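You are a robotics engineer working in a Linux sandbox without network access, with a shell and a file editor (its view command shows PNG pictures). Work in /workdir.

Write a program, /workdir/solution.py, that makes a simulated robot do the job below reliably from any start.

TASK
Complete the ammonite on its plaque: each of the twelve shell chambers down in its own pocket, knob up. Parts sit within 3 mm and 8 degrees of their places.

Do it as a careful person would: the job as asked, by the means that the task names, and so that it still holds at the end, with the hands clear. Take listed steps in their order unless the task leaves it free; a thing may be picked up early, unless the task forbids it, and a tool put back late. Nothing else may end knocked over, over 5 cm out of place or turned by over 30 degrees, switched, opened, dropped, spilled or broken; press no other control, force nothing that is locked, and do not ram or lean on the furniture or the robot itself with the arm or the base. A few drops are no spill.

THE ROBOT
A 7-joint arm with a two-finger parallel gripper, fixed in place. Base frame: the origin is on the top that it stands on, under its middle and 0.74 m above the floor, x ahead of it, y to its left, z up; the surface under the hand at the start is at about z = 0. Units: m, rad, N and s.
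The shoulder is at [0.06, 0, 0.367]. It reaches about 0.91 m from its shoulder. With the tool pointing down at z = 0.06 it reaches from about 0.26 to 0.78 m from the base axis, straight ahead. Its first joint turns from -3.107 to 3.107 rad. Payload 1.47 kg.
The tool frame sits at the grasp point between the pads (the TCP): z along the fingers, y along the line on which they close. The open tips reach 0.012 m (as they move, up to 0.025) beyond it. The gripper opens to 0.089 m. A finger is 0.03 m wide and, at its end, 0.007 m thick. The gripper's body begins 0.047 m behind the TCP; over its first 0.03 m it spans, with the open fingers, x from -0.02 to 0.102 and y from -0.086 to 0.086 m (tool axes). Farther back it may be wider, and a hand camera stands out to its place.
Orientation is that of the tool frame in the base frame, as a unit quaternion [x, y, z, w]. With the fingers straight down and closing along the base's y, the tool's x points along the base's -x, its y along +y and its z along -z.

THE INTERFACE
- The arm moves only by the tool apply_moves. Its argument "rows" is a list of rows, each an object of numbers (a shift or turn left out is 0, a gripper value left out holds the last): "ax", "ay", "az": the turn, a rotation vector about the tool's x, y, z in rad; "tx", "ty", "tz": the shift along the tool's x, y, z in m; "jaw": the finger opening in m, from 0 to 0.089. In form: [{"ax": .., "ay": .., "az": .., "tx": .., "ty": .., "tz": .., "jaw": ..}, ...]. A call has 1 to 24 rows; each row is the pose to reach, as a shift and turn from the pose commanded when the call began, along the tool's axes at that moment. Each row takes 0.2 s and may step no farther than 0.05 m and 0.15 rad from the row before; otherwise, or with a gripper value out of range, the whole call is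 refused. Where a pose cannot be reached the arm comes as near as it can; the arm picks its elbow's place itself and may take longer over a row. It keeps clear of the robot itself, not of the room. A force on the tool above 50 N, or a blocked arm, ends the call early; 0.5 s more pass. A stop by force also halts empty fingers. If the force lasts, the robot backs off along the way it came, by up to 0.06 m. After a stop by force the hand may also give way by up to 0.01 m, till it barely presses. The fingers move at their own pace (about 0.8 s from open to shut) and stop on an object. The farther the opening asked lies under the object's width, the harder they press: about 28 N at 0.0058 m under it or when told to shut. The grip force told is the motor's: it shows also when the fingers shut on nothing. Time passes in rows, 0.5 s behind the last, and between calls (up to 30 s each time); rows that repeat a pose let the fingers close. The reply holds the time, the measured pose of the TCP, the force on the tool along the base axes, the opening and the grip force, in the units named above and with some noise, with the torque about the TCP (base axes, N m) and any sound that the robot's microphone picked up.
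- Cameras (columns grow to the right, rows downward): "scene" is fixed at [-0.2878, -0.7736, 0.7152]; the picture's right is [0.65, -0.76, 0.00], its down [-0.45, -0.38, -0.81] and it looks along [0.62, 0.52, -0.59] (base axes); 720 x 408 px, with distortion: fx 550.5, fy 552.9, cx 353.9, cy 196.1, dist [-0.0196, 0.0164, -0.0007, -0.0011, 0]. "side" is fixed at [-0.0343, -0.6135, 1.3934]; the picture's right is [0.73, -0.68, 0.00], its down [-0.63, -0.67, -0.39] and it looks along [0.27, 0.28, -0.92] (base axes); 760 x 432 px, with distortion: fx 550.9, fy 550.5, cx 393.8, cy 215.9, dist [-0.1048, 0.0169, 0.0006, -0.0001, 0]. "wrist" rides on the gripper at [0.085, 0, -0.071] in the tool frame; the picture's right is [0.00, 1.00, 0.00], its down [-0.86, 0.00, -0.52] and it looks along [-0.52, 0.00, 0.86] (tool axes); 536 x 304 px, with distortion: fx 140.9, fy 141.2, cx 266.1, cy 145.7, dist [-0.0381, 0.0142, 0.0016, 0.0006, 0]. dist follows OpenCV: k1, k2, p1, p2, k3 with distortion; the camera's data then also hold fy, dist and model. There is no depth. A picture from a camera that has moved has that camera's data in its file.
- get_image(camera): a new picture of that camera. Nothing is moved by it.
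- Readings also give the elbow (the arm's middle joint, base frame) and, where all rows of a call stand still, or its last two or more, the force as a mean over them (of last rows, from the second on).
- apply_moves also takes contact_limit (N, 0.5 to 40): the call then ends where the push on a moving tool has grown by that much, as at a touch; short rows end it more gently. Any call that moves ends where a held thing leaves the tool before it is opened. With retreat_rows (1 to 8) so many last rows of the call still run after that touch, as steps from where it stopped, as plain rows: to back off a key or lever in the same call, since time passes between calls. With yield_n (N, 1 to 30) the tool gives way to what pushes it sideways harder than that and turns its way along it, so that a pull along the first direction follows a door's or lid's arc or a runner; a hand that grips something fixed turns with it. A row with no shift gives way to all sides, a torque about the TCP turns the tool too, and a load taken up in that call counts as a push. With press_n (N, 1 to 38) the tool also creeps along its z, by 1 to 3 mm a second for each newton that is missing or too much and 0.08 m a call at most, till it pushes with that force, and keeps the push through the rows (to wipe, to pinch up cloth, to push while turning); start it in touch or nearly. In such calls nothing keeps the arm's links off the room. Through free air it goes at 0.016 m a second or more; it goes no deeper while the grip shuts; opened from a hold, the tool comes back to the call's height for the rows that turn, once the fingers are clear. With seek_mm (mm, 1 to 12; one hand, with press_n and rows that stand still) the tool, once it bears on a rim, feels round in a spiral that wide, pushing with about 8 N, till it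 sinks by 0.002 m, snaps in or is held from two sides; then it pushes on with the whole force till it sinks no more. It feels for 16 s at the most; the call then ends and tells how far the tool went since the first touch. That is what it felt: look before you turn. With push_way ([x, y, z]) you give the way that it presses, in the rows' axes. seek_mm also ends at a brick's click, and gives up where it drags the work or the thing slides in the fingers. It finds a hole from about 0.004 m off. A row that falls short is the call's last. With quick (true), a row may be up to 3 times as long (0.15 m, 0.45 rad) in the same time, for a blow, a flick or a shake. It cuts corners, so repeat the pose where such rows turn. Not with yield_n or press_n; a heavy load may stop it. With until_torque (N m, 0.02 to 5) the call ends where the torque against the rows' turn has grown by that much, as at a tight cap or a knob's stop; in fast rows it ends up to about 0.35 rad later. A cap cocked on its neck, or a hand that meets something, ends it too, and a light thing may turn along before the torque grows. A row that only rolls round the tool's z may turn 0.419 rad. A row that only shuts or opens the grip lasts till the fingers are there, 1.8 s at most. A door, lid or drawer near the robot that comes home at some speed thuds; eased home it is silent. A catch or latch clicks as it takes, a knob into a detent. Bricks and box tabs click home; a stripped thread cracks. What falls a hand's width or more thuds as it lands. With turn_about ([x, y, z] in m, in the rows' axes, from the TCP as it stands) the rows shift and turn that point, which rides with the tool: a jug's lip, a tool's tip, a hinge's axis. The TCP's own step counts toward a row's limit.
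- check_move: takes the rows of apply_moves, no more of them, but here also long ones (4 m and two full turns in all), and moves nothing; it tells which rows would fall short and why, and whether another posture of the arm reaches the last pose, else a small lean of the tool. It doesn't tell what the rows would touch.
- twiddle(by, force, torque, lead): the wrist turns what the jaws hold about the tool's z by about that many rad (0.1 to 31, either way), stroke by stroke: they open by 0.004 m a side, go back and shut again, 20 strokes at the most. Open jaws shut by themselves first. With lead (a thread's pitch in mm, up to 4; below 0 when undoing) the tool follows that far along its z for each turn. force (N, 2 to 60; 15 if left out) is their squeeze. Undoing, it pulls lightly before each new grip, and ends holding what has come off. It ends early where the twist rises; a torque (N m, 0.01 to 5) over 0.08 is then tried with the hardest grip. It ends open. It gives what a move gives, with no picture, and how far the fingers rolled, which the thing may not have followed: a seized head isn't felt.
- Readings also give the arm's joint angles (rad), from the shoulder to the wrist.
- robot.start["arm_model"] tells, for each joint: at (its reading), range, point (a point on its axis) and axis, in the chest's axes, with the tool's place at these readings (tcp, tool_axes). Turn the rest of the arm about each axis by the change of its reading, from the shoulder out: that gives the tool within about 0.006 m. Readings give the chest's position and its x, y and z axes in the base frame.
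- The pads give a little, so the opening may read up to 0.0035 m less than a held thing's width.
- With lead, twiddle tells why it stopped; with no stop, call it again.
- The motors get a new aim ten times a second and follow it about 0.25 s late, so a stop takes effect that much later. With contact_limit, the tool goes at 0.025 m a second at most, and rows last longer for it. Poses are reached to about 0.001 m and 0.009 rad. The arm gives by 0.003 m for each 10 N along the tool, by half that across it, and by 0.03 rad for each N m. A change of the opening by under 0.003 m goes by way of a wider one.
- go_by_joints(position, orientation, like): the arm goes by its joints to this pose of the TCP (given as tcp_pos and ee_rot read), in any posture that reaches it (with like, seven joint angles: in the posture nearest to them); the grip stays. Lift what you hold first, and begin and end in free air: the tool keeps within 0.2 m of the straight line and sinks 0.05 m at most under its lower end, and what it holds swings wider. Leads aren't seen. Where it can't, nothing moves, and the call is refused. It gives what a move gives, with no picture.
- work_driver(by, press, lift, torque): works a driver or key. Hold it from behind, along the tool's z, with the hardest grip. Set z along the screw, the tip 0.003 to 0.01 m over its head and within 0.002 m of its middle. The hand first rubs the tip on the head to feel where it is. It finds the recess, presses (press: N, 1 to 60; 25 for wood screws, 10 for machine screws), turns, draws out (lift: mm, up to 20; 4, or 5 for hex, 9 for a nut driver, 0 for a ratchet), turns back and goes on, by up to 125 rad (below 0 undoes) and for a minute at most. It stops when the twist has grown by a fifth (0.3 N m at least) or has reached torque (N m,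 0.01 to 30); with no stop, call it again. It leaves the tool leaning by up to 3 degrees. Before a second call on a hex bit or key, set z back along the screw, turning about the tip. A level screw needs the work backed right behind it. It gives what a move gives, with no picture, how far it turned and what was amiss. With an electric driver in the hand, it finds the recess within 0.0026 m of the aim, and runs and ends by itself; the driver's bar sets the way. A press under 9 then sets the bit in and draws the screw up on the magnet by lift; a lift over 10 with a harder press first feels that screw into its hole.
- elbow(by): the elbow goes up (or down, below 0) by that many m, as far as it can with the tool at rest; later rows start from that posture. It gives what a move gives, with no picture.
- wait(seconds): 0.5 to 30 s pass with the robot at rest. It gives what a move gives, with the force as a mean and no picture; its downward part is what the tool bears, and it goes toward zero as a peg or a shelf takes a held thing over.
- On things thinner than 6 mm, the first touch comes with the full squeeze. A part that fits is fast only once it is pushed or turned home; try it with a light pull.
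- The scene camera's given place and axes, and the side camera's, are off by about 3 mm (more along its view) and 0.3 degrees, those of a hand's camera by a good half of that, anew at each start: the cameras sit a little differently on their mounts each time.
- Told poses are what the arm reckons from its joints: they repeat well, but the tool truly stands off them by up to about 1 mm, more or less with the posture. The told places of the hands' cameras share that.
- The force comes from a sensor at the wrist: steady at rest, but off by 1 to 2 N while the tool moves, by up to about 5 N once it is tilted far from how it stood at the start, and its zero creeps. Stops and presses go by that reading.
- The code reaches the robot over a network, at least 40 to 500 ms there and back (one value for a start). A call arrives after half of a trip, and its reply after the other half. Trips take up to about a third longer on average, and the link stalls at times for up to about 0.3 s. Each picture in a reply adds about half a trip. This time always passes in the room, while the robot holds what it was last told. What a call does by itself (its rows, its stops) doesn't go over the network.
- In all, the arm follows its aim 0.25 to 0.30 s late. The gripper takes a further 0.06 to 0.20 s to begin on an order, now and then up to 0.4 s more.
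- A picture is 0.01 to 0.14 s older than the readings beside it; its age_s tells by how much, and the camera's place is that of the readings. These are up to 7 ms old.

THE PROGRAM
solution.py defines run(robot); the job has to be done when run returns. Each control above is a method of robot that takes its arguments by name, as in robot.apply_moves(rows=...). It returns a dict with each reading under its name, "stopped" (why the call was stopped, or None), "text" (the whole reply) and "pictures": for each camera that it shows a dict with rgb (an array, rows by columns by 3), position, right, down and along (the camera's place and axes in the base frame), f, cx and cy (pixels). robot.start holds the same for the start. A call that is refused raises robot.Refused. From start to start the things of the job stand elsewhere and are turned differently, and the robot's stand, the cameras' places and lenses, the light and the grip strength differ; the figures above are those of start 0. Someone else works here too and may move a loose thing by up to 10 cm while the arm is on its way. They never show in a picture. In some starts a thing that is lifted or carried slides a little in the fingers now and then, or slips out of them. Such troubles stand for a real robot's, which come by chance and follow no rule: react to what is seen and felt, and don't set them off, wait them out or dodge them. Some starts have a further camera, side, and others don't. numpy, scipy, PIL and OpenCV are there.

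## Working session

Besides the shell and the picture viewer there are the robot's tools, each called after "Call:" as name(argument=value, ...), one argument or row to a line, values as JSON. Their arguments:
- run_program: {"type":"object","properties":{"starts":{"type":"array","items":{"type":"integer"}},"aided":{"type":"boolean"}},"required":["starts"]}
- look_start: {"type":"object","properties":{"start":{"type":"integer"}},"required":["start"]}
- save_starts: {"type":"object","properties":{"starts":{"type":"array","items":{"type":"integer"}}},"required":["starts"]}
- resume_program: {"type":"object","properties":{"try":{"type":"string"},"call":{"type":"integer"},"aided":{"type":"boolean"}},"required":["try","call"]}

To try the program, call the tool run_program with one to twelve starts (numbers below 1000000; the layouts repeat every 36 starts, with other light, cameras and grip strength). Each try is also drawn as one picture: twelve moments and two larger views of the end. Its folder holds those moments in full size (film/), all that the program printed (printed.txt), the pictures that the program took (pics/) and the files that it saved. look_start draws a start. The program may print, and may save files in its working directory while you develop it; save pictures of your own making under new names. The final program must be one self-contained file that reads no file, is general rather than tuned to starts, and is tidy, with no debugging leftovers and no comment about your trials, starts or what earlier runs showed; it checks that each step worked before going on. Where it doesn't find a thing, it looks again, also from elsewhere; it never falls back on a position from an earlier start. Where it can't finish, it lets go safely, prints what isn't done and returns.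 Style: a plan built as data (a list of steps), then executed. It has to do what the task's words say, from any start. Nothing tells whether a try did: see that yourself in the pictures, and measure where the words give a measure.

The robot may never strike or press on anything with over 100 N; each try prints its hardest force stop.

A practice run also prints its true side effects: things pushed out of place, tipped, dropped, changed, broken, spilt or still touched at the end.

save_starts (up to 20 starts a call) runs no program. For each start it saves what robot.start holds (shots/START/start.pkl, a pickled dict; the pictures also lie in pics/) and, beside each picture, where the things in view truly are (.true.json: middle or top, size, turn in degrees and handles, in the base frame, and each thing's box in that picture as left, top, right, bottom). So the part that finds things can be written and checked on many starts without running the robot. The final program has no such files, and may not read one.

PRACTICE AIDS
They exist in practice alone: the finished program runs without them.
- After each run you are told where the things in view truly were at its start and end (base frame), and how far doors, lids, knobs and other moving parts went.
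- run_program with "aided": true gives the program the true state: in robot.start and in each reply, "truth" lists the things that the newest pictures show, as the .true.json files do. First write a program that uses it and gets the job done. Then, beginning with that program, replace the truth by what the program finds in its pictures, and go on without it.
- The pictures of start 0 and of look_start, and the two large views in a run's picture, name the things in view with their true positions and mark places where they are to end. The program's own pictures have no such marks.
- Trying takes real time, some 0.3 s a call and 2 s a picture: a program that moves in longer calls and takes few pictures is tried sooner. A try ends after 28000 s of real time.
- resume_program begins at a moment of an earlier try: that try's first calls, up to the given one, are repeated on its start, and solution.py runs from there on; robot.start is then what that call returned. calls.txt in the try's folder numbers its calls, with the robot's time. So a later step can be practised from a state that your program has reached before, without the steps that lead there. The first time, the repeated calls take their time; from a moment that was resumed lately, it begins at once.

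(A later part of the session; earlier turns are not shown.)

```bash
cd /workdir; cat src/a_head.py src/b_shapes.py src/c_view.py
```

```text
"""Completes the ammonite: sets each of the twelve shell chambers into its pocket, knob up.

The plaque and the chambers are found by fitting models of their edges to pictures.
A chamber is carried by its knob, looked at again over its pocket, and felt into it.
Lengths are in metres and angles in radians; poses are 4 x 4 matrices in the base frame.
"""
import copy
import itertools
from dataclasses import dataclass

import cv2
import numpy as np
from scipy.spatial import ConvexHull
from scipy.spatial.transform import Rotation

UP = np.array([0.0, 0.0, 1.0])


# ---------------------------------------------------------------- poses

def pose_of(place=(0, 0, 0), turn=(0, 0, 0)):
    """A pose from a place and a rotation vector or matrix."""
    pose = np.eye(4)
    pose[:3, 3] = place
    pose[:3, :3] = turn if np.ndim(turn) == 2 else cv2.Rodrigues(np.array(turn, float))[0]
    return pose


def stack_of(places, turns):
    """A stack of poses from places and rotation matrices."""
    poses = np.tile(np.eye(4), (len(turns), 1, 1))
    poses[:, :3, 3], poses[:, :3, :3] = places, turns
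    return poses


def inverse(pose):
    return np.linalg.inv(pose)


def carry(pose, points):
    """Points of the pose's own frame in the outer frame; a stack of poses gives a stack of points."""
    points = np.asarray(points, float)
    if pose.ndim == 2:
        return points @ pose[:3, :3].T + pose[:3, 3]
    return points @ pose[:, :3, :3].transpose(0, 2, 1) + pose[:, None, :3, 3]


def nudged(pose, step):
    """The pose shifted by step[:3] and turned about its own origin by step[3:], in the outer axes."""
    return pose_of(pose[:3, 3] + step[:3], pose_of(turn=step[3:])[:3, :3] @ pose[:3, :3])


def raised(pose, height):
    return pose_of(height * UP) @ pose


def difference(pose, other):
    """The step that takes other to pose."""
    turn = Rotation.from_matrix(pose[:3, :3] @ other[:3, :3].T).as_rotvec()
    return np.r_[pose[:3, 3] - other[:3, 3], turn]


def tilt_of(pose):
    return np.arccos(np.clip(pose[2, 2], -1, 1))


def yaw_of(pose):
    return np.arctan2(pose[1, 0] - pose[0, 1], pose[0, 0] + pose[1, 1])


def wrap(angle):
    return (angle + np.pi) % (2 * np.pi) - np.pi


def unit(vectors):
    return vectors / np.maximum(np.linalg.norm(vectors, axis=-1, keepdims=True), 1e-12)


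def heading(angle):
    return np.stack([np.cos(angle), np.sin(angle), np.zeros(np.shape(angle))], -1)


def at_height(points, height):
    points = np.asarray(points, float)[..., :2]
    return np.concatenate([points, np.full(points.shape[:-1] + (1,), height)], -1)


# ---------------------------------------------------------------- the shapes of the things
# The plaque's frame has its origin on the table under its middle, x along the board.

BOARD_TOP, SLATE_TOP, RIM_TOP = 0.009, 0.021, 0.031
BOARD = ((0.0, 0.01), (0.39, 0.17))          # middle and half size
SLATE = ((0.0, 0.0), (0.13, 0.125))
SPIRAL_MIDDLE = np.array([0.02078, -0.01787])
FIRST_SEPTUM, SEPTUM_PITCH, SEPTUM_BOW = 2.2006, np.radians(33), 0.076
FIRST_RADIUS, GROWTH = 0.052, 2.2
POCKET_INSET, CHAMBER_INSET = 0.0018, 0.00245
THICKNESS, KNOB_TOP, KNOB_RADIUS = 0.010, 0.0282, 0.0054
COUNT = 12


def spiral(angle, share=1.0, beyond=0.0):
    """A point of the shell; share runs from the whorl within (0) to the whorl's own wall (1)."""
    radius = FIRST_RADIUS * GROWTH ** ((angle - FIRST_SEPTUM) / (2 * np.pi))
    radius = radius * (1 + share * (GROWTH - 1)) / GROWTH + beyond
    return SPIRAL_MIDDLE + np.asarray(radius)[..., None] * heading(angle)[..., :2]


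def sides_of(polygon):
    """Directions and outward normals of the sides of a counter-clockwise polygon."""
    along = unit(np.roll(polygon, -1, 0) - polygon)
    return along, along[:, ::-1] * [1, -1]


def cell(index, inset):
    """The outline of a cell of the shell, drawn in from the middle lines of its walls."""
    share = np.array([0, 1, 2, 3, 3, 3, 3, 2, 1, 0, 0]) / 3
    pitches = index + np.array([0, 0, 0, 0, 1 / 3, 2 / 3, 1, 1, 1, 1, 0.5])
    polygon = spiral(FIRST_SEPTUM + SEPTUM_PITCH * pitches - SEPTUM_BOW * np.sin(np.pi * share), share)
    after = sides_of(polygon)[1]
    before = np.roll(after, 1, 0)
    return polygon - inset * (after + before) / (1 + (after * before).sum(1))[:, None]


def along_outline(polygon, spacing):
    """Points on a polygon's sides, off its corners, with the outward normal at each."""
    points, normals = [], []
    for start, end, normal in zip(polygon, np.roll(polygon, -1, 0), sides_of(polygon)[1]):
        count = max(1, round(np.linalg.norm(end - start) / spacing))
        points += [start + (end - start) * (i + 0.5) / count for i in range(count)]
        normals += [normal] * count
    return np.array(points), np.array(normals)


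def outline_distance(polygon, points):
    """How far points lie outside a polygon; negative inside it."""
    side = np.roll(polygon, -1, 0) - polygon
    offset = np.asarray(points)[..., None, :2] - polygon
    share = np.clip((offset * side).sum(-1) / (side * side).sum(-1), 0, 1)
    distance = np.linalg.norm(offset - share[..., None] * side, axis=-1).min(-1)
    spans = (offset[..., 1] >= 0) != (offset[..., 1] >= side[:, 1])
    left = (side[:, 0] * offset[..., 1] - side[:, 1] * offset[..., 0]) * side[:, 1] > 0
    return np.where((spans & left).sum(-1) % 2, -distance, distance)


def box_distance(points, middle, half):
    """How far points lie outside a box or rectangle; negative inside it."""
    beyond = np.abs(np.asarray(points)[..., :len(middle)] - middle) - half
    return np.linalg.norm(np.maximum(beyond, 0), axis=-1) + np.minimum(beyond.max(-1), 0)


RIM = spiral(FIRST_SEPTUM + np.radians(np.arange(76, 437, 10)), beyond=0.0029)
POCKETS = [cell(index, POCKET_INSET) for index in range(COUNT)]
INLAYS = [cell(index, 0.00143 * 1.042 ** index) for index in range(-10, 0)]


def ground_height(plaque, points):
    """The height of the table, board or slate under points."""
    local = carry(inverse(plaque), points)
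    return np.select([box_distance(local, *SLATE) < 0, box_distance(local, *BOARD) < 0], [SLATE_TOP, BOARD_TOP], 0.0)


class Shell:
    """The edges of the plaque's pale wall tops. Pockets in `filled` are left out."""

    def __init__(self, filled=()):
        outlines = [(RIM, 1)] + [(inlay, -1) for inlay in INLAYS]
        outlines += [(POCKETS[index], -1) for index in range(COUNT) if index not in filled]
        samples = [(along_outline(polygon, 0.005), sign) for polygon, sign in outlines]
        self.points = at_height(np.concatenate([points for (points, _), _ in samples]), RIM_TOP)
        darker = at_height(np.concatenate([sign * normals for (_, normals), sign in samples]), 0)
        self.tangents = np.cross(UP, darker)

    def edges(self, eyes):
        """As for a chamber; seen from above, each edge is paler to its left."""
        return self.points[None], self.tangents[None], np.ones((1, len(self.points)), bool)


class Chamber:
    """A loose shell chamber. Its frame lies under its knob and has the plaque's axes once it is seated."""

    def __init__(self, index):
        self.index = index
        outline = cell(index, CHAMBER_INSET)
        following = np.roll(outline, -1, 0)
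        areas = outline[:, 0] * following[:, 1] - outline[:, 1] * following[:, 0]
        middle = areas @ (outline + following) / (3 * areas.sum())
        self.area = areas.sum() / 2
        self.seat = pose_of([*middle, SLATE_TOP])
        self.outline = outline - middle
        self.radius = np.linalg.norm(self.outline, axis=1).max()
        self.rim, normals = along_outline(self.outline, 0.002 + 0.05 * self.radius)
        self.normals = at_height(normals, 0)
        self.ring = heading(np.arange(14) * np.pi / 7)
        self.corners = np.r_[at_height(self.outline, 0), at_height(self.outline, THICKNESS),
                             at_height(KNOB_RADIUS * self.ring, KNOB_TOP)]
        self.core = at_height(0.78 * self.rim, 0.7 * THICKNESS)
        self.skin = np.r_[self.corners, at_height(self.rim[::2], 0), at_height(self.rim[::2], THICKNESS),
                          at_height(KNOB_RADIUS * self.ring[::2], (THICKNESS + KNOB_TOP) / 2)]

    def behind_knob(self, points, eyes):
        ray = eyes - points
        rise = np.where(np.abs(ray[..., 2]) < 1e-6, 1e-6, ray[..., 2])
        enter, leave = np.sort([(THICKNESS - points[..., 2]) / rise, (KNOB_TOP - points[..., 2]) / rise], axis=0)
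        nearest = -(points[..., :2] * ray[..., :2]).sum(-1) / np.maximum((ray[..., :2] ** 2).sum(-1), 1e-9)
        nearest = np.clip(nearest, np.maximum(enter, 0), np.maximum(leave, 0))
        offset = points[..., :2] + nearest[..., None] * ray[..., :2]
        return (leave > 1e-4) & (np.linalg.norm(offset, axis=-1) < KNOB_RADIUS + 0.0008)

    def behind_body(self, points, eyes):
        hidden, low = np.zeros(points.shape[:2], bool), eyes[:, 0, 2] < THICKNESS
        ray = eyes[low] - points[low]
        share = (THICKNESS - points[low, :, 2:]) / np.minimum(ray[..., 2:], -1e-6)
        hidden[low] = outline_distance(self.outline, points[low] + share * ray) < 0.0008
        return hidden

    def edges(self, eyes):
        """For a stack of eyes in the chamber's frame: edge points, their directions, and which of them are in sight."""
        eyes = eyes[:, None]
        height, steepness = eyes[..., 2], np.abs(unit(eyes)[..., 2])
        top, cap = at_height(self.rim, THICKNESS), at_height(KNOB_RADIUS * self.ring, KNOB_TOP)
        facing, front = (unit(eyes - top) * self.normals).sum(-1), (unit(eyes - cap) * self.ring).sum(-1)
        along, around = np.cross(UP, self.normals), np.cross(UP, self.ring)
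        turned = ((eyes[..., :2] - self.outline) * sides_of(self.outline)[1]).sum(-1) > 0
        flanks = KNOB_RADIUS * unit(np.cross(UP, eyes)) * [[1], [-1]]
        body = [(top, along, (facing > 0) | (height > THICKNESS)), (at_height(top, 0), along, (facing > 0.15) | (height < 0))]
        body += [(at_height(self.outline, level), UP, (turned != np.roll(turned, 1, 1)) & (steepness < 0.85))
                 for level in (0.3 * THICKNESS, 0.7 * THICKNESS)]
        knob = [(cap, around, (front > 0) | (height > KNOB_TOP)),
                (at_height(cap, THICKNESS), around, (front > 0.15) & (height > THICKNESS))]
        knob += [(at_height(flanks, level), UP, steepness < 0.95) for level in np.arange(0.013, KNOB_TOP, 0.004)]
        parts = []
        for group, behind in ((body, self.behind_knob), (knob, self.behind_body)):
            spread = [np.broadcast_arrays(points, tangents, seen[..., None]) for points, tangents, seen in group]
            points, tangents, seen = (np.concatenate(part, axis=1) for part in zip(*spread))
            parts.append((points, tangents, seen[..., 0] & ~behind(points, eyes)))
        return [np.concatenate(part, axis=1) for part in zip(*parts)]


CHAMBERS = [Chamber(index) for index in range(COUNT)]


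# ---------------------------------------------------------------- pictures

FINGER_HALF_WIDTH, FINGER_THICKNESS = 0.015, 0.007
CAMERA_IN_TOOL = pose_of([0.085, 0, -0.071], Rotation.from_euler("xyz", [-31.13, 0, 90], degrees=True).as_matrix())
DARK = 0.002                                  # light below this level is mostly grain
COLOUR_AXES = np.array([[1, 1, 1], [1.5, 0, -1.5], [-1.2, 2.4, -1.2]], np.float32).T / 3 ** 0.5


def tip_reach(jaw):
    """How far the fingertips reach beyond the TCP at an opening."""
    return np.sqrt(0.055 ** 2 - (jaw / 2 - 0.009) ** 2) - 0.030


def disc(size):
    return cv2.getStructuringElement(cv2.MORPH_ELLIPSE, (size, size))


def camera_pose(picture):
    axes = np.array([picture["right"], picture["down"], picture["along"]], float).T
    return pose_of(picture["position"], Rotation.from_matrix(axes).as_matrix())


class View:
    """A picture with its camera. A hand camera's view also knows the tool's pose and opening."""

    def __init__(self, picture, tool=None, jaw=None, mount=CAMERA_IN_TOOL):
        self.focal = np.array([picture["f"], picture.get("fy", picture["f"])])
        self.centre = np.array([picture["cx"], picture["cy"]])
        self.bend = np.array(picture.get("dist", np.zeros(5)), float)
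        self.light = cv2.GaussianBlur((np.asarray(picture["rgb"], np.float32) / 255) ** 2.2, (0, 0), 0.5)
        self.size = np.array(self.light.shape[1::-1])
        self.tool, self.jaw, self.masks = tool, jaw, {}
        self.pose = camera_pose(picture) if tool is None else tool @ mount
        level = np.log(self.light + DARK) @ COLOUR_AXES
        ripple = np.linalg.norm(cv2.GaussianBlur(level, (0, 0), 0.6) - cv2.GaussianBlur(level, (0, 0), 1.2), axis=-1)
        shade = cv2.GaussianBlur(level[..., 0], (0, 0), 2)
        bands = np.array_split(np.argsort(shade, axis=None)[::4], 10)
        self.shades = [shade.flat[band].mean() for band in bands]
        self.grains = np.maximum.accumulate([np.percentile(ripple.flat[band], 35) for band in bands[::-1]])[::-1]

    def grain(self, shade):
        """The picture's grain, as a step in level, where it is of a given shade."""
        return np.interp(shade, self.shades, self.grains) + 0.005

    @property
    def eye(self):
        return self.pose[:3, 3]

    def from_tool(self):
        """The same view, in the tool's frame."""
        other = copy.copy(self)
        other.tool, other.pose = np.eye(4), inverse(self.tool) @ self.pose
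        return other

    def pixels(self, local):
        """Where points of the camera's frame fall in the picture; far outside it for those out of view."""
        depth = np.maximum(local[..., 2], 1e-3)
        x, y = local[..., 0] / depth, local[..., 1] / depth
        square = np.minimum(x * x + y * y, 1.5 * ((self.size / 2 / self.focal) ** 2).sum())
        k1, k2, p1, p2, k3 = self.bend
        gain = 1 + square * (k1 + square * (k2 + square * k3))
        bent = np.stack([x * gain + 2 * p1 * x * y + p2 * (square + 2 * x * x),
                         y * gain + p1 * (square + 2 * y * y) + 2 * p2 * x * y], -1)
        return np.where(local[..., 2:] > 0.01, np.clip(bent * self.focal + self.centre, -9999, 9999), -9999)

    def project(self, points):
        return self.pixels((points - self.eye) @ self.pose[:3, :3])

    def sample(self, pixels, image=None, blend=cv2.INTER_LINEAR):
        """The values of an image of this view (the light, by default) at a grid of pixels."""
        image = self.light if image is None else image
        return cv2.remap(image, pixels.astype(np.float32), None, blend, borderMode=cv2.BORDER_REPLICATE)

    def hand_outlines(self):
        """The convex outlines in the picture of the fingers, their links and the gripper's body."""
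        tip, inner = tip_reach(self.jaw), self.jaw / 2
        boxes = [[(-0.025, 0.025), (-0.055, 0.055), (-0.047, -0.06)]]
        for side in (1, -1):
            boxes.append([(-0.015, 0.015), (side * inner, side * (inner + FINGER_THICKNESS)), (tip, tip - 0.014)])
            boxes.append([(-0.015, 0.015), (side * inner, side * (inner + 0.012)), (tip - 0.014, tip - 0.04)])
            boxes.append([(-0.015, 0.015), (side * inner, side * (inner + 0.045)), (tip - 0.04, -0.07)])
        return [cv2.convexHull(self.project(carry(self.tool, list(itertools.product(*box)))).astype(np.float32))
                for box in boxes]

    def free(self, margin=2):
        """A mask of the pixels that are off the picture's border and off the hand."""
        if margin not in self.masks:
            mask = np.zeros(self.light.shape[:2], np.uint8)
            mask[1:-1, 1:-1] = 1
            for outline in [] if self.tool is None else self.hand_outlines():
                cv2.fillConvexPoly(mask, np.round(outline * 8).astype(np.int32), 0, shift=3)
            self.masks[margin] = cv2.erode(mask, disc(2 * margin + 1))
        return self.masks[margin]

    def shows(self, pixels, mask):
        column, row = np.moveaxis(np.clip(np.round(pixels), 0, self.size - 1).astype(int), -1, 0)
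        return mask[row, column] > 0


def floor_grid(frame, half, cell_size, height):
    """Points of a level grid about a frame's origin; rows run along its y and columns along its x."""
    x, y = (np.arange(-round(h / cell_size), round(h / cell_size) + 1) * cell_size for h in half)
    return carry(frame, at_height(np.stack(np.meshgrid(x, y), -1), height))


# ---------------------------------------------------------------- fitting models to edges

@dataclass
class Edges:
    """What a view shows along a model's edges, one entry for each point in sight."""
    points: np.ndarray      # base frame
    slopes: np.ndarray      # pixels across the edge for each metre that the point moves
    misses: np.ndarray      # pixels from the model's edge to the one in the picture
    weights: np.ndarray     # 0 where no edge shows, up to 1 for a plain one

    def rows(self, origin):
        """How the misses depend on a step of the model about an origin."""
        return np.c_[self.slopes, np.cross(self.points - origin, self.slopes)]

    def agreement(self, tolerance=1.0):
        return self.weights * np.exp(-0.5 * (self.misses / tolerance) ** 2)


def find_edges(view, mask, model, pose, reach):
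    """Looks across each edge of a model, up to reach pixels to either side, for a step in colour."""
    (points,), (tangents,), (seen,) = model.edges(carry(inverse(pose), [view.eye]))
    points, tangents = carry(pose, points), tangents @ pose[:3, :3].T
    seen = seen & view.shows(view.project(points), mask)
    points, tangents = points[seen], tangents[seen]
    if not len(points):
        return Edges(points, points, np.zeros(0), np.zeros(0))
    pixels = view.project(points)
    motion = (view.project(points[:, None] + 1e-5 * np.eye(3)) - pixels[:, None]) / 1e-5
    along = unit(np.einsum("nk,nkp->np", tangents, motion))
    across = along[:, ::-1] * [-1, 1]
    offsets = np.arange(-round(2 * reach) - 7, round(2 * reach) + 8) / 2
    line = pixels[:, None] + offsets[:, None] * across[:, None]
    profile = sum(view.sample(line + shift * along[:, None], blend=cv2.INTER_CUBIC) for shift in (-1.2, 0, 1.2)) / 3
    profile = np.maximum(profile, 0) + DARK

    # A soft shadow is a broad slope, so only what is steeper than its surroundings counts.
    level = np.log(profile)
    step = level[:, 7:-5] - level[:, 5:-7]
    sharp = (step - (level[:, 12:] - level[:, :-12]) / 6) @ COLOUR_AXES
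    if isinstance(model, Shell):
        strength = np.maximum(-sharp[..., 0], 0)
    else:
        strength = np.minimum(np.linalg.norm(sharp, axis=-1), np.linalg.norm(step @ COLOUR_AXES, axis=-1))
    offsets = offsets[6:-6]
    peaks = (strength[:, 1:-1] >= strength[:, :-2]) & (strength[:, 1:-1] >= strength[:, 2:])
    peaks &= view.shows(line[:, 7:-7], mask)
    appeal = peaks * np.minimum(strength[:, 1:-1], 0.5) * np.exp(-0.5 * (offsets[1:-1] / (0.7 * reach)) ** 2)
    best = appeal.argmax(1) + 1
    index = np.arange(len(points))

    # Blur acts on the light itself, so the edge lies where the light, not its logarithm, is steepest.
    window = profile[index[:, None], best[:, None] + 6 + np.arange(-4, 5)]
    rise = (window[:, 2:] - window[:, :-2]) / window.mean(1, keepdims=True)
    rise = (rise * unit(rise[:, 2:5].sum(1))[:, None]).sum(-1)
    summit = rise[:, 1:-1].argmax(1) + 1
    before, middle, after = (rise[index, summit + shift] for shift in (-1, 0, 1))
    fraction = np.clip(0.5 * (after - before) / np.maximum(2 * middle - before - after, 1e-6), -0.5, 0.5)
    misses = offsets[best] + (summit - 3 + fraction) / 2
    grain = view.grain(np.log(window).mean(1) @ COLOUR_AXES[:, 0])
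    weights = (appeal.max(1) > 0) * np.clip((strength[index, best] / grain - 3) / 4, 0, 1)
    return Edges(points, np.einsum("nkp,np->nk", motion, across), misses, weights)


def normal_equations(rows, edges, reach):
    weights = edges.weights / (1 + (edges.misses / (0.3 * reach)) ** 2) ** 2 / (0.2 * reach) ** 2
    return (rows.T * weights) @ rows, rows.T @ (weights * edges.misses)


@dataclass
class Fit:
    pose: np.ndarray
    scores: np.ndarray      # for each view, the share of the model's edges in sight that it bears out
    counts: np.ndarray      # for each view, the number of edge points in sight
    spread: np.ndarray      # covariance of the pose, as a step

    @property
    def score(self):
        return (self.scores * self.counts).sum() / max(self.counts.sum(), 1)


def fit_pose(model, pose, views, doubt, reaches, masks=None, expected=None):
    """Draws a model onto the edges in some views, from a pose that is trusted within doubt (six figures)."""
    masks = masks or [view.free() for view in views]
    expected = pose if expected is None else expected
    trust = np.diag(1 / np.square(doubt)) if np.ndim(doubt) == 1 else np.linalg.inv(doubt)
    for reach in reaches:
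        stiffness, pull = trust.copy(), trust @ difference(expected, pose)
        found = [find_edges(view, mask, model, pose, reach) for view, mask in zip(views, masks)]
        for edges in found:
            matrix, vector = normal_equations(edges.rows(pose[:3, 3]), edges, reach)
            stiffness, pull = stiffness + matrix, pull + vector
        pose = nudged(pose, np.linalg.solve(stiffness, pull))
    counts = np.array([len(edges.points) for edges in found])
    scores = np.array([edges.agreement().sum() for edges in found]) / np.maximum(counts, 1)
    return Fit(pose, scores, counts, np.linalg.inv(stiffness))
```

```bash
cd /workdir; cat src/d_plaque.py src/e_room.py src/f_spots.py
```

```text
# ---------------------------------------------------------------- finding the plaque

def relief(level):
    """Keeps the detail of a level image of about a wall's width."""
    return cv2.GaussianBlur(level, (0, 0), 0.8) - cv2.GaussianBlur(level, (0, 0), 5)


def spot_plaque(view, cell_size=0.003):
    """The best match of the shell's pattern anywhere on the table in a view: (likeness, pose)."""
    grid = floor_grid(pose_of([0.2, 0, 0]), (0.66, 0.8), cell_size, RIM_TOP)
    pixels = view.project(grid)
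    level = np.log(view.sample(pixels, view.light[..., 0] + view.light[..., 1]) + 4 * DARK)
    seen = cv2.erode(view.shows(pixels, view.free()).astype(np.float32), np.ones((5, 5)))
    grain = np.random.default_rng(0).normal(0, 0.1, level.shape).astype(np.float32)
    detail = np.clip(relief(level), -0.5, 0.5) * seen + grain
    half = round(0.12 / cell_size)
    best = (-1, None)
    for yaw in np.radians(np.arange(0, 360, 4)):
        turn = pose_of(turn=yaw * UP)[:2, :2]
        pattern = np.zeros((4 * (2 * half + 1),) * 2, np.float32)
        for outlines, shade in (([RIM], 1.0), (POCKETS, 0.0), (INLAYS, 0.4)):
            corners = [np.round((outline @ turn.T / cell_size + half) * 4 + 1.5).astype(np.int32) for outline in outlines]
            cv2.fillPoly(pattern, corners, shade)
        pattern = relief(cv2.resize(pattern, None, fx=0.25, fy=0.25, interpolation=cv2.INTER_AREA))
        _, likeness, _, (column, row) = cv2.minMaxLoc(cv2.matchTemplate(detail, pattern, cv2.TM_CCOEFF_NORMED))
        if likeness > best[0]:
            best = (likeness, pose_of(at_height(grid[row + half, column + half], 0), yaw * UP))
    return best


def calibrate(plaque, views, filled=()):
    """Fits the plaque and the hand camera's mount to views from several sides: (plaque, mount, score)."""
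    shell, mount = Shell(filled), CAMERA_IN_TOOL
    trust = np.diag(1 / np.square([0.02, 0.02, 1e-5, 1e-5, 1e-5, 0.1] + [0.002] * 3 + [0.001] * 3))
    for reach in (6, 6, 4, 4, 3, 3, 2, 2, 1.5, 1.5):
        stiffness, pull = trust.copy(), trust @ np.r_[np.zeros(6), difference(CAMERA_IN_TOOL, mount)]
        agreement = []
        for view in views:
            view.pose = view.tool @ mount
            edges = find_edges(view, view.free(), shell, plaque, reach)
            rows = np.c_[edges.rows(plaque[:3, 3]), -edges.rows(view.eye) @ np.kron(np.eye(2), view.tool[:3, :3])]
            matrix, vector = normal_equations(rows, edges, reach)
            stiffness, pull = stiffness + matrix / 10, pull + vector / 10
            agreement.append(edges.agreement())
        step = np.linalg.solve(stiffness, pull)
        plaque, mount = nudged(plaque, step[:6]), nudged(mount, step[6:])
    for view in views:
        view.pose, view.masks = view.tool @ mount, {}
    return plaque, mount, np.concatenate(agreement + [[0]]).mean()



def pale_colour(plaque, views):
    """The colour in which the plaque's broad pale end shows."""
    angles, shares = np.meshgrid(FIRST_SEPTUM + np.radians(np.arange(402, 432, 3)), np.linspace(0.2, 0.8, 5))
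    points = carry(plaque, at_height(spiral(angles, shares), RIM_TOP))
    return np.median([view.sample(view.project(points)) for view in views], axis=(0, 1, 2))


# ---------------------------------------------------------------- keeping clear

FIRST_AXIS = np.array([0.06, 0.0, 0.0])
SHOULDER = np.array([0.06, 0.0, 0.367])
OPEN = 0.089
OVER_THINGS = 0.056                           # nothing loose or seated stands higher than this
PLATE = ((0.0, 0.04, 0.085), (0.138, 0.172, 0.015))
POSTS = (((0.0, 0.0), 0.11, 0.07), ((0.06, 0.0), 0.065, 0.45), ((-0.10, 0.17), 0.045, 2.0))     # place, radius, height
BACK_WALL = ((0.0, 0.87, 0.0), (2.0, 0.5, 0.33))
LAUNDRY = ((-0.74, 0.0, 0.0), (0.3, 0.4, 0.065))


def hand_balls(jaw):
    """The hand as balls in the tool's frame: x, y, z and radius."""
    tip, inner = tip_reach(jaw), jaw / 2
    finger = [(inner, tip), (inner + FINGER_THICKNESS, tip), (inner, tip - 0.012), (inner + FINGER_THICKNESS, tip - 0.01),
              (inner + 0.012, tip - 0.016), (inner + 0.012, tip - 0.03)]
    balls = [(x, side * y, z, 0) for x in np.linspace(-1, 1, 5) * FINGER_HALF_WIDTH for y, z in finger for side in (1, -1)]
    for side in (1, -1):
        balls += [(0, side * (inner + 0.012), -0.03, 0.018), (0, side * (inner + 0.025), -0.055, 0.024),
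                  (0, side * 0.03, -0.07, 0.03), (0, side * 0.025, -0.12, 0.042)]
    balls += [(0.092, 0, -0.082, 0.025), (0.06, 0, -0.11, 0.02), (-0.045, 0, -0.095, 0.032),
              (0, 0, -0.19, 0.055), (0, 0, -0.26, 0.06)]
    return np.array(balls)


def cylinder_distance(points, radius, bottom, top):
    radial = np.stack([np.hypot(points[..., 0], points[..., 1]), points[..., 2]], -1)
    return box_distance(radial, (0, (bottom + top) / 2), (radius, (top - bottom) / 2))


class Room:
    """Where things are, as far as is known."""

    def __init__(self, plaque):
        self.plaque = plaque
        self.pale = np.ones(3)
        self.loose = {}         # chamber's index: pose
        self.seated = set()

    def seat(self, index):
        return self.plaque @ CHAMBERS[index].seat

    def headroom(self, points):
        """How far points are from the table, the board and the plaque."""
        local = carry(inverse(self.plaque), points)
        blocks = [box_distance(local, (*middle, 0), (*half, top)) for (middle, half), top in ((BOARD, BOARD_TOP), (SLATE, SLATE_TOP))]
        shell = cylinder_distance(local, np.linalg.norm(RIM, axis=1).max(), 0, RIM_TOP)
        return np.min(blocks + [shell, local[..., 2]], axis=0)

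    def clearance(self, tools, balls, but=None, floor=0.0):
        """For each pose of a stack, the least gap between balls that ride on the tool and the room."""
        points = carry(tools, balls[:, :3])
        local = carry(inverse(self.plaque), points)
        gaps = [self.headroom(points), points[..., 2] - floor, box_distance(points, *PLATE) - 0.003,
                box_distance(local, *BACK_WALL), box_distance(local, *LAUNDRY) + 0.005]
        gaps += [cylinder_distance(points - at_height(place, 0), radius, 0, top) for place, radius, top in POSTS]
        if floor < OVER_THINGS:
            for index, pose in {**self.loose, **{index: self.seat(index) for index in self.seated}}.items():
                if index != but and np.linalg.norm(tools[:, :3, 3] - pose[:3, 3], axis=1).min() < 0.25:
                    own = carry(inverse(pose), points)
                    gaps.append(cylinder_distance(own, KNOB_RADIUS + 0.001, 0, KNOB_TOP))
                    if index in self.loose:
                        gaps.append(cylinder_distance(own, CHAMBERS[index].radius, 0, THICKNESS))
        return (np.min(gaps, axis=0) - balls[:, 3]).min(1)


# ---------------------------------------------------------------- moving the arm

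POINTING_DOWN = np.diag([-1.0, 1.0, -1.0])
ROW_SHIFT, ROW_TURN, CALL_ROWS = 0.035, 0.12, 24


def polar(tools, twist_near=np.pi):
    """A stack of tool poses as seen from the first joint: radius, bearing, height, lean (two figures) and twist."""
    offset = tools[:, :3, 3] - FIRST_AXIS
    bearing = np.arctan2(offset[:, 1], offset[:, 0])
    turn = Rotation.from_rotvec(-bearing[:, None] * UP) * Rotation.from_matrix(tools[:, :3, :3] @ POINTING_DOWN)
    back = turn.apply(UP)
    lean = unit(np.cross(UP, back)) * np.arccos(np.clip(back[:, 2:], -1, 1))
    twist = (Rotation.from_rotvec(-lean) * turn).as_rotvec()[:, 2]
    return np.c_[np.hypot(*offset.T[:2]), bearing, offset[:, 2], lean[:, :2], twist_near + wrap(twist - twist_near)]


def from_polar(figures):
    radius, bearing, height, _, _, twist = figures.T
    turn = (Rotation.from_rotvec(bearing[:, None] * UP) * Rotation.from_rotvec(at_height(figures[:, 3:5], 0))
            * Rotation.from_rotvec(twist[:, None] * UP))
    return stack_of(FIRST_AXIS + radius[:, None] * heading(bearing) + height[:, None] * UP, turn.as_matrix() @ POINTING_DOWN)


def within_reach(tools):
    """A quick guess at which poses of a stack the arm can take."""
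    figures, fingers = polar(tools), tools[:, :3, 2]
    flange = tools[:, :3, 3] - 0.247 * fingers
    across = unit(np.cross(UP, flange - FIRST_AXIS))
    wrist = flange - 0.076 * unit(np.cross(fingers, across))
    stretch = np.linalg.norm(wrist - SHOULDER, axis=1)
    outward = ((wrist - FIRST_AXIS) * heading(figures[:, 1])).sum(1)
    return (stretch > 0.14) & (stretch < 0.635) & (outward > 0.11) & (np.abs(figures[:, 5] - np.pi) < np.pi - 0.3)


def sweep(stations):
    """Poses through polar stations, each within a row's step of the one before."""
    figures = []
    for start, end in zip(stations, stations[1:]):
        change = np.abs(end - start)
        shift = np.linalg.norm([change[0], change[1] * max(start[0], end[0]), change[2]])
        turn = np.hypot(*change[3:5]) + change[1] + change[5]
        if max(shift, turn) > 1e-4:
            figures.append(np.linspace(start, end, 1 + int(np.ceil(max(shift / ROW_SHIFT, turn / ROW_TURN))))[1:])
    return from_polar(np.concatenate(figures or [stations[-1:]]))


def find_route(room, balls, start, goal):
    """Poses from polar figures to a goal, high enough to pass over the things; None if there is no way."""
    end = polar(goal[None])[0]
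    for (near, far), height in itertools.product(((0, 1), (0.28, 0.48), (0.35, 0.42)), (0, 0.12, 0.16, 0.22)):
        high = np.maximum([start, end], [0, -9, height, -9, -9, -9])
        wide = np.c_[np.clip(high[:, 0], near, far), high[:, 1:]]
        poses = sweep([start, high[0], *wide, high[1], end])
        slack = min(0, room.clearance(from_polar(start[None]), balls, floor=OVER_THINGS)[0])
        if room.clearance(poses, balls, floor=OVER_THINGS).min() >= slack:
            return poses
    return None


class Trouble(Exception):
    """A step did not work out."""


class Arm:
    """The robot, with its latest readings."""

    def __init__(self, robot):
        self.robot, self.mount = robot, CAMERA_IN_TOOL
        self.note(robot.start)

    def note(self, reading):
        self.reading = reading
        self.tool = pose_of(reading["tcp_pos"], Rotation.from_quat(reading["ee_rot"]).as_matrix())
        self.jaw = reading["gripper_width"]

    def stance(self):
        """The tool's polar figures, with the twist that the wrist really has."""
        joints = self.reading["joint angles"]
        return polar(self.tool[None], np.pi - joints[6] - joints[4] * np.cos(joints[5]))[0]

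    def rows(self, poses, jaw=None):
        """Poses as rows from where the tool stands; their turns count on past half a turn."""
        rows, last = [], np.zeros(3)
        for step in inverse(self.tool) @ np.asarray(poses):
            turn = Rotation.from_matrix(step[:3, :3]).as_rotvec()
            last = min((turn, turn - 2 * np.pi * unit(turn)), key=lambda option: np.linalg.norm(option - last))
            rows.append(dict(zip(("tx", "ty", "tz", "ax", "ay", "az"), [*step[:3, 3].tolist(), *last.tolist()])))
        return rows if jaw is None else [{**row, "jaw": float(jaw)} for row in rows]

    def can_follow(self, poses, then=()):
        every = -(-len(poses) // (CALL_ROWS - len(then)))
        try:
            return "every row is in reach" in self.robot.check_move(rows=self.rows([*poses[::-every][::-1], *then]))["text"]
        except self.robot.Refused:
            return False

    def follow(self, poses, jaw=None, **options):
        """Moves through poses and says whether the tool got to the last one."""
        for first in range(0, len(poses), CALL_ROWS):
            part = poses[first:first + CALL_ROWS]
            self.note(self.robot.apply_moves(rows=self.rows(part, jaw), **options))
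            miss = difference(part[-1], self.tool)
            if self.reading["stopped"] or np.linalg.norm(miss[:3]) > 0.008 or np.linalg.norm(miss[3:]) > 0.025:
                return False
        return True

    def line(self, goal, step=0.02, rest=0, **options):
        """Moves straight to a goal and rests there for some rows."""
        change = difference(goal, self.tool)
        count = 1 + int(max(np.linalg.norm(change[:3]) / step, np.linalg.norm(change[3:]) / 0.08))
        shares = np.r_[np.arange(1, count + 1) / count, np.ones(rest)]
        return self.follow([nudged(self.tool, share * change) for share in shares], **options)

    def settle(self, goal):
        """Takes out the last of the error in a pose."""
        for _ in range(3):
            miss = difference(goal, self.tool)
            trace('   settle', miss * 1000)
            if np.linalg.norm(miss[:3]) < 0.0002 and np.linalg.norm(miss[3:]) < 0.004:
                return
            self.follow([goal] * 2)

    def set_jaw(self, jaw):
        self.follow([self.tool] * 2, jaw)

    def view_of(self, picture):
        """A hand camera's picture as a view; its axes tell the tool's turn more finely than the readings do."""
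        self.tool = pose_of(self.tool[:3, 3], camera_pose(picture)[:3, :3] @ CAMERA_IN_TOOL[:3, :3].T)
        return View(picture, self.tool, self.jaw, self.mount)

    def look(self, camera="wrist"):
        picture = self.robot.get_image(camera=camera)["pictures"][camera]
        return self.view_of(picture) if camera == "wrist" else View(picture)

    def unwind(self, room):
        """Swings the elbow back over the hand, a little at a time and only where there is room to spare."""
        for _ in range(4):
            radius, _, _, *lean, _ = self.stance()
            joints = np.array(self.reading["joint angles"])
            roomy = room.clearance(self.tool[None], hand_balls(self.jaw), floor=OVER_THINGS)[0] > 0.008
            if abs(joints[2]) < 0.45 or not (roomy and 0.24 < radius < 0.62 and np.hypot(*lean) < 0.4):
                return
            joints[[0, 2]] += np.clip(joints[2], -0.6, 0.6) * np.array([1, -1])
            try:
                self.note(self.robot.go_by_joints(position=self.tool[:3, 3].tolist(), like=joints.tolist(),
                                                  orientation=Rotation.from_matrix(self.tool[:3, :3]).as_quat().tolist()))
            except self.robot.Refused:
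                return

    def travel(self, room, goal, jaw=None, load=None, then=()):
        """Goes to a goal by a clear route, if there is one from which some further poses are in reach; says whether."""
        balls = np.concatenate([hand_balls(self.jaw), hand_balls(jaw or self.jaw)] + ([] if load is None else [load]))
        poses = find_route(room, balls, self.stance(), goal)
        if poses is None or not self.can_follow(poses, then):
            return False
        if not self.follow([*poses, goal], jaw):
            raise Trouble(f"the arm did not get through: {self.reading['stopped'] or 'it fell short'}")
        return True

    def look_at(self, room, target, depth, aheads, unlike=()):
        """A view of a target from the handiest free place that differs from some earlier views; None if there is none."""
        self.unwind(room)
        _, bearing, *_ = polar(pose_of(target)[None])[0]
        options = np.array(list(itertools.product((0, 0.3, 0.6, 0.85, -0.35), np.radians(np.arange(25, 340, 15)),
                                                  aheads, (1, 1.2, 1.45))))
        lean, twist, ahead, scale = options.T
        zero = np.zeros(len(options))
        tools = from_polar(np.c_[zero, zero + bearing, zero, zero, lean, twist])
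        sight = np.einsum("nij,nj->ni", tools[:, :3, :3], np.c_[-ahead, zero, zero + depth] * scale[:, None])
        tools[:, :3, 3] = target - sight - tools[:, :3, :3] @ CAMERA_IN_TOOL[:3, 3]
        good = within_reach(tools) & (room.clearance(tools, hand_balls(OPEN), floor=OVER_THINGS) > 0.004)
        good &= ~behind_robot(target - sight, target)
        for view in unlike:
            good &= (np.linalg.norm(unit(sight) - unit(target - view.eye), axis=1) > 0.38) | (
                np.linalg.norm(tools[:, :3, 0] - view.tool[:3, 0], axis=1) > 1.2)
        cost = 4 * np.abs(lean) + 5 * (scale - 1) + 0.3 * np.abs(polar(tools)[:, 5] - self.stance()[5]) + ahead
        for choice in np.flatnonzero(good)[np.argsort(cost[good])][:36:3]:
            if self.travel(room, tools[choice], OPEN):
                return self.look()
        return None


def behind_robot(eyes, targets):
    """Whether the robot's base is in the line of sight."""
    rays = (eyes - targets) / np.maximum((eyes - targets)[..., 2:], 0.01)
    points = np.array([targets + rays * np.minimum(height - targets[..., 2:], (eyes - targets)[..., 2:])
                       for height in (0.02, 0.07, 0.1, 0.15, 0.2, 0.27)])
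    gaps = [box_distance(points, *PLATE)]
    gaps += [cylinder_distance(points - at_height(place, 0), radius, 0, top) for place, radius, top in POSTS]
    return np.min(gaps, axis=(0, 1)) < 0.008


# ---------------------------------------------------------------- spotting loose things

TABLE_HALF, TABLE_CELL = (0.54, 0.36), 0.0025
SIGHT_HEIGHT = 0.018


def oddness(view, plaque, grid):
    """How unlike bare table or board each cell of a grid looks, and how well the view shows it."""
    pixels = view.project(grid)
    light = view.sample(pixels)
    local, eye = carry(inverse(plaque), grid), carry(inverse(plaque), view.eye)
    on_level = lambda height: eye + (local - eye) * (eye[2] - height) / (eye[2] - SIGHT_HEIGHT)
    board = [box_distance(on_level(height), *BOARD) for height in (0, BOARD_TOP)]
    slate = [box_distance(on_level(height), *SLATE) for height in (BOARD_TOP, SLATE_TOP)]
    grounds = [np.minimum(*board) > 0.006, (board[1] < -0.006) & (np.minimum(*slate) > 0.01), slate[1] < -0.006]
    border = ~np.any(grounds, axis=0)
    seen = view.shows(pixels, view.free(4)) & (local[..., 1] < BACK_WALL[0][1] - BACK_WALL[1][1] - 0.02)
    seen &= cv2.resize(np.uint8(behind_robot(view.eye, grid[::3, ::3])), seen.shape[::-1]) == 0
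    seen &= np.linalg.norm(on_level(RIM_TOP)[..., :2], axis=-1) > np.linalg.norm(RIM, axis=1).max() + 0.008

    colour = np.sqrt(cv2.GaussianBlur(light, (0, 0), 1) + 1e-4)
    strangeness = np.full(seen.shape, np.inf)
    for ground in grounds:
        if (ground & seen).sum() > 100:
            usual = np.median(colour[ground & seen], axis=0)
            off_hue = np.linalg.norm(np.cross(unit(colour / usual), np.ones(3) / 3 ** 0.5), axis=-1)
            strangeness = np.where(ground | border, np.minimum(strangeness, off_hue), strangeness)
    seen &= np.isfinite(strangeness)
    hue = cv2.morphologyEx(np.float32(np.where(seen, strangeness, 0)), cv2.MORPH_OPEN, np.ones((3, 3)))
    level = np.log(light.sum(-1) + 6 * DARK)
    detail = np.abs(cv2.GaussianBlur(level, (0, 0), 0.7) - cv2.GaussianBlur(level, (0, 0), 2))
    plain = cv2.erode(np.uint8(seen & ~border), np.ones((5, 5)))
    nearness = (eye[2] / np.linalg.norm(local - eye, axis=-1)) ** 4
    return np.minimum(hue, 0.2) + 1.5 * np.minimum(detail, 0.15) * plain, seen * nearness * (0.3 + 0.7 * plain)


def spot_things(views, plaque):
    """Places where something seems to lie, the plainest first."""
    grid = floor_grid(plaque, TABLE_HALF, TABLE_CELL, SIGHT_HEIGHT)
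    odd, weight = np.array([oddness(view, plaque, grid) for view in views]).swapaxes(0, 1)
    blur = lambda image: cv2.GaussianBlur(np.float32(image), (0, 0), 3.5)
    total = weight.sum(0)
    trust = np.minimum(total / (blur(total) + 0.02), 1)
    fused = blur(trust * (odd * weight).sum(0) / (total + 0.03)) / (blur(trust) + 0.1)
    salience = cv2.GaussianBlur(cv2.morphologyEx(fused, cv2.MORPH_TOPHAT, disc(31)), (0, 0), 2)
    peaks = (salience == cv2.dilate(salience, disc(23))) & (salience > 0.035)
    places = grid[peaks][np.argsort(-salience[peaks])]
    for _ in range(3):
        for place in places:
            pull = salience ** 2 * (np.linalg.norm(grid - place, axis=-1) < 0.03)
            place[:] = np.tensordot(pull, grid, 2) / pull.sum()
    return places
```

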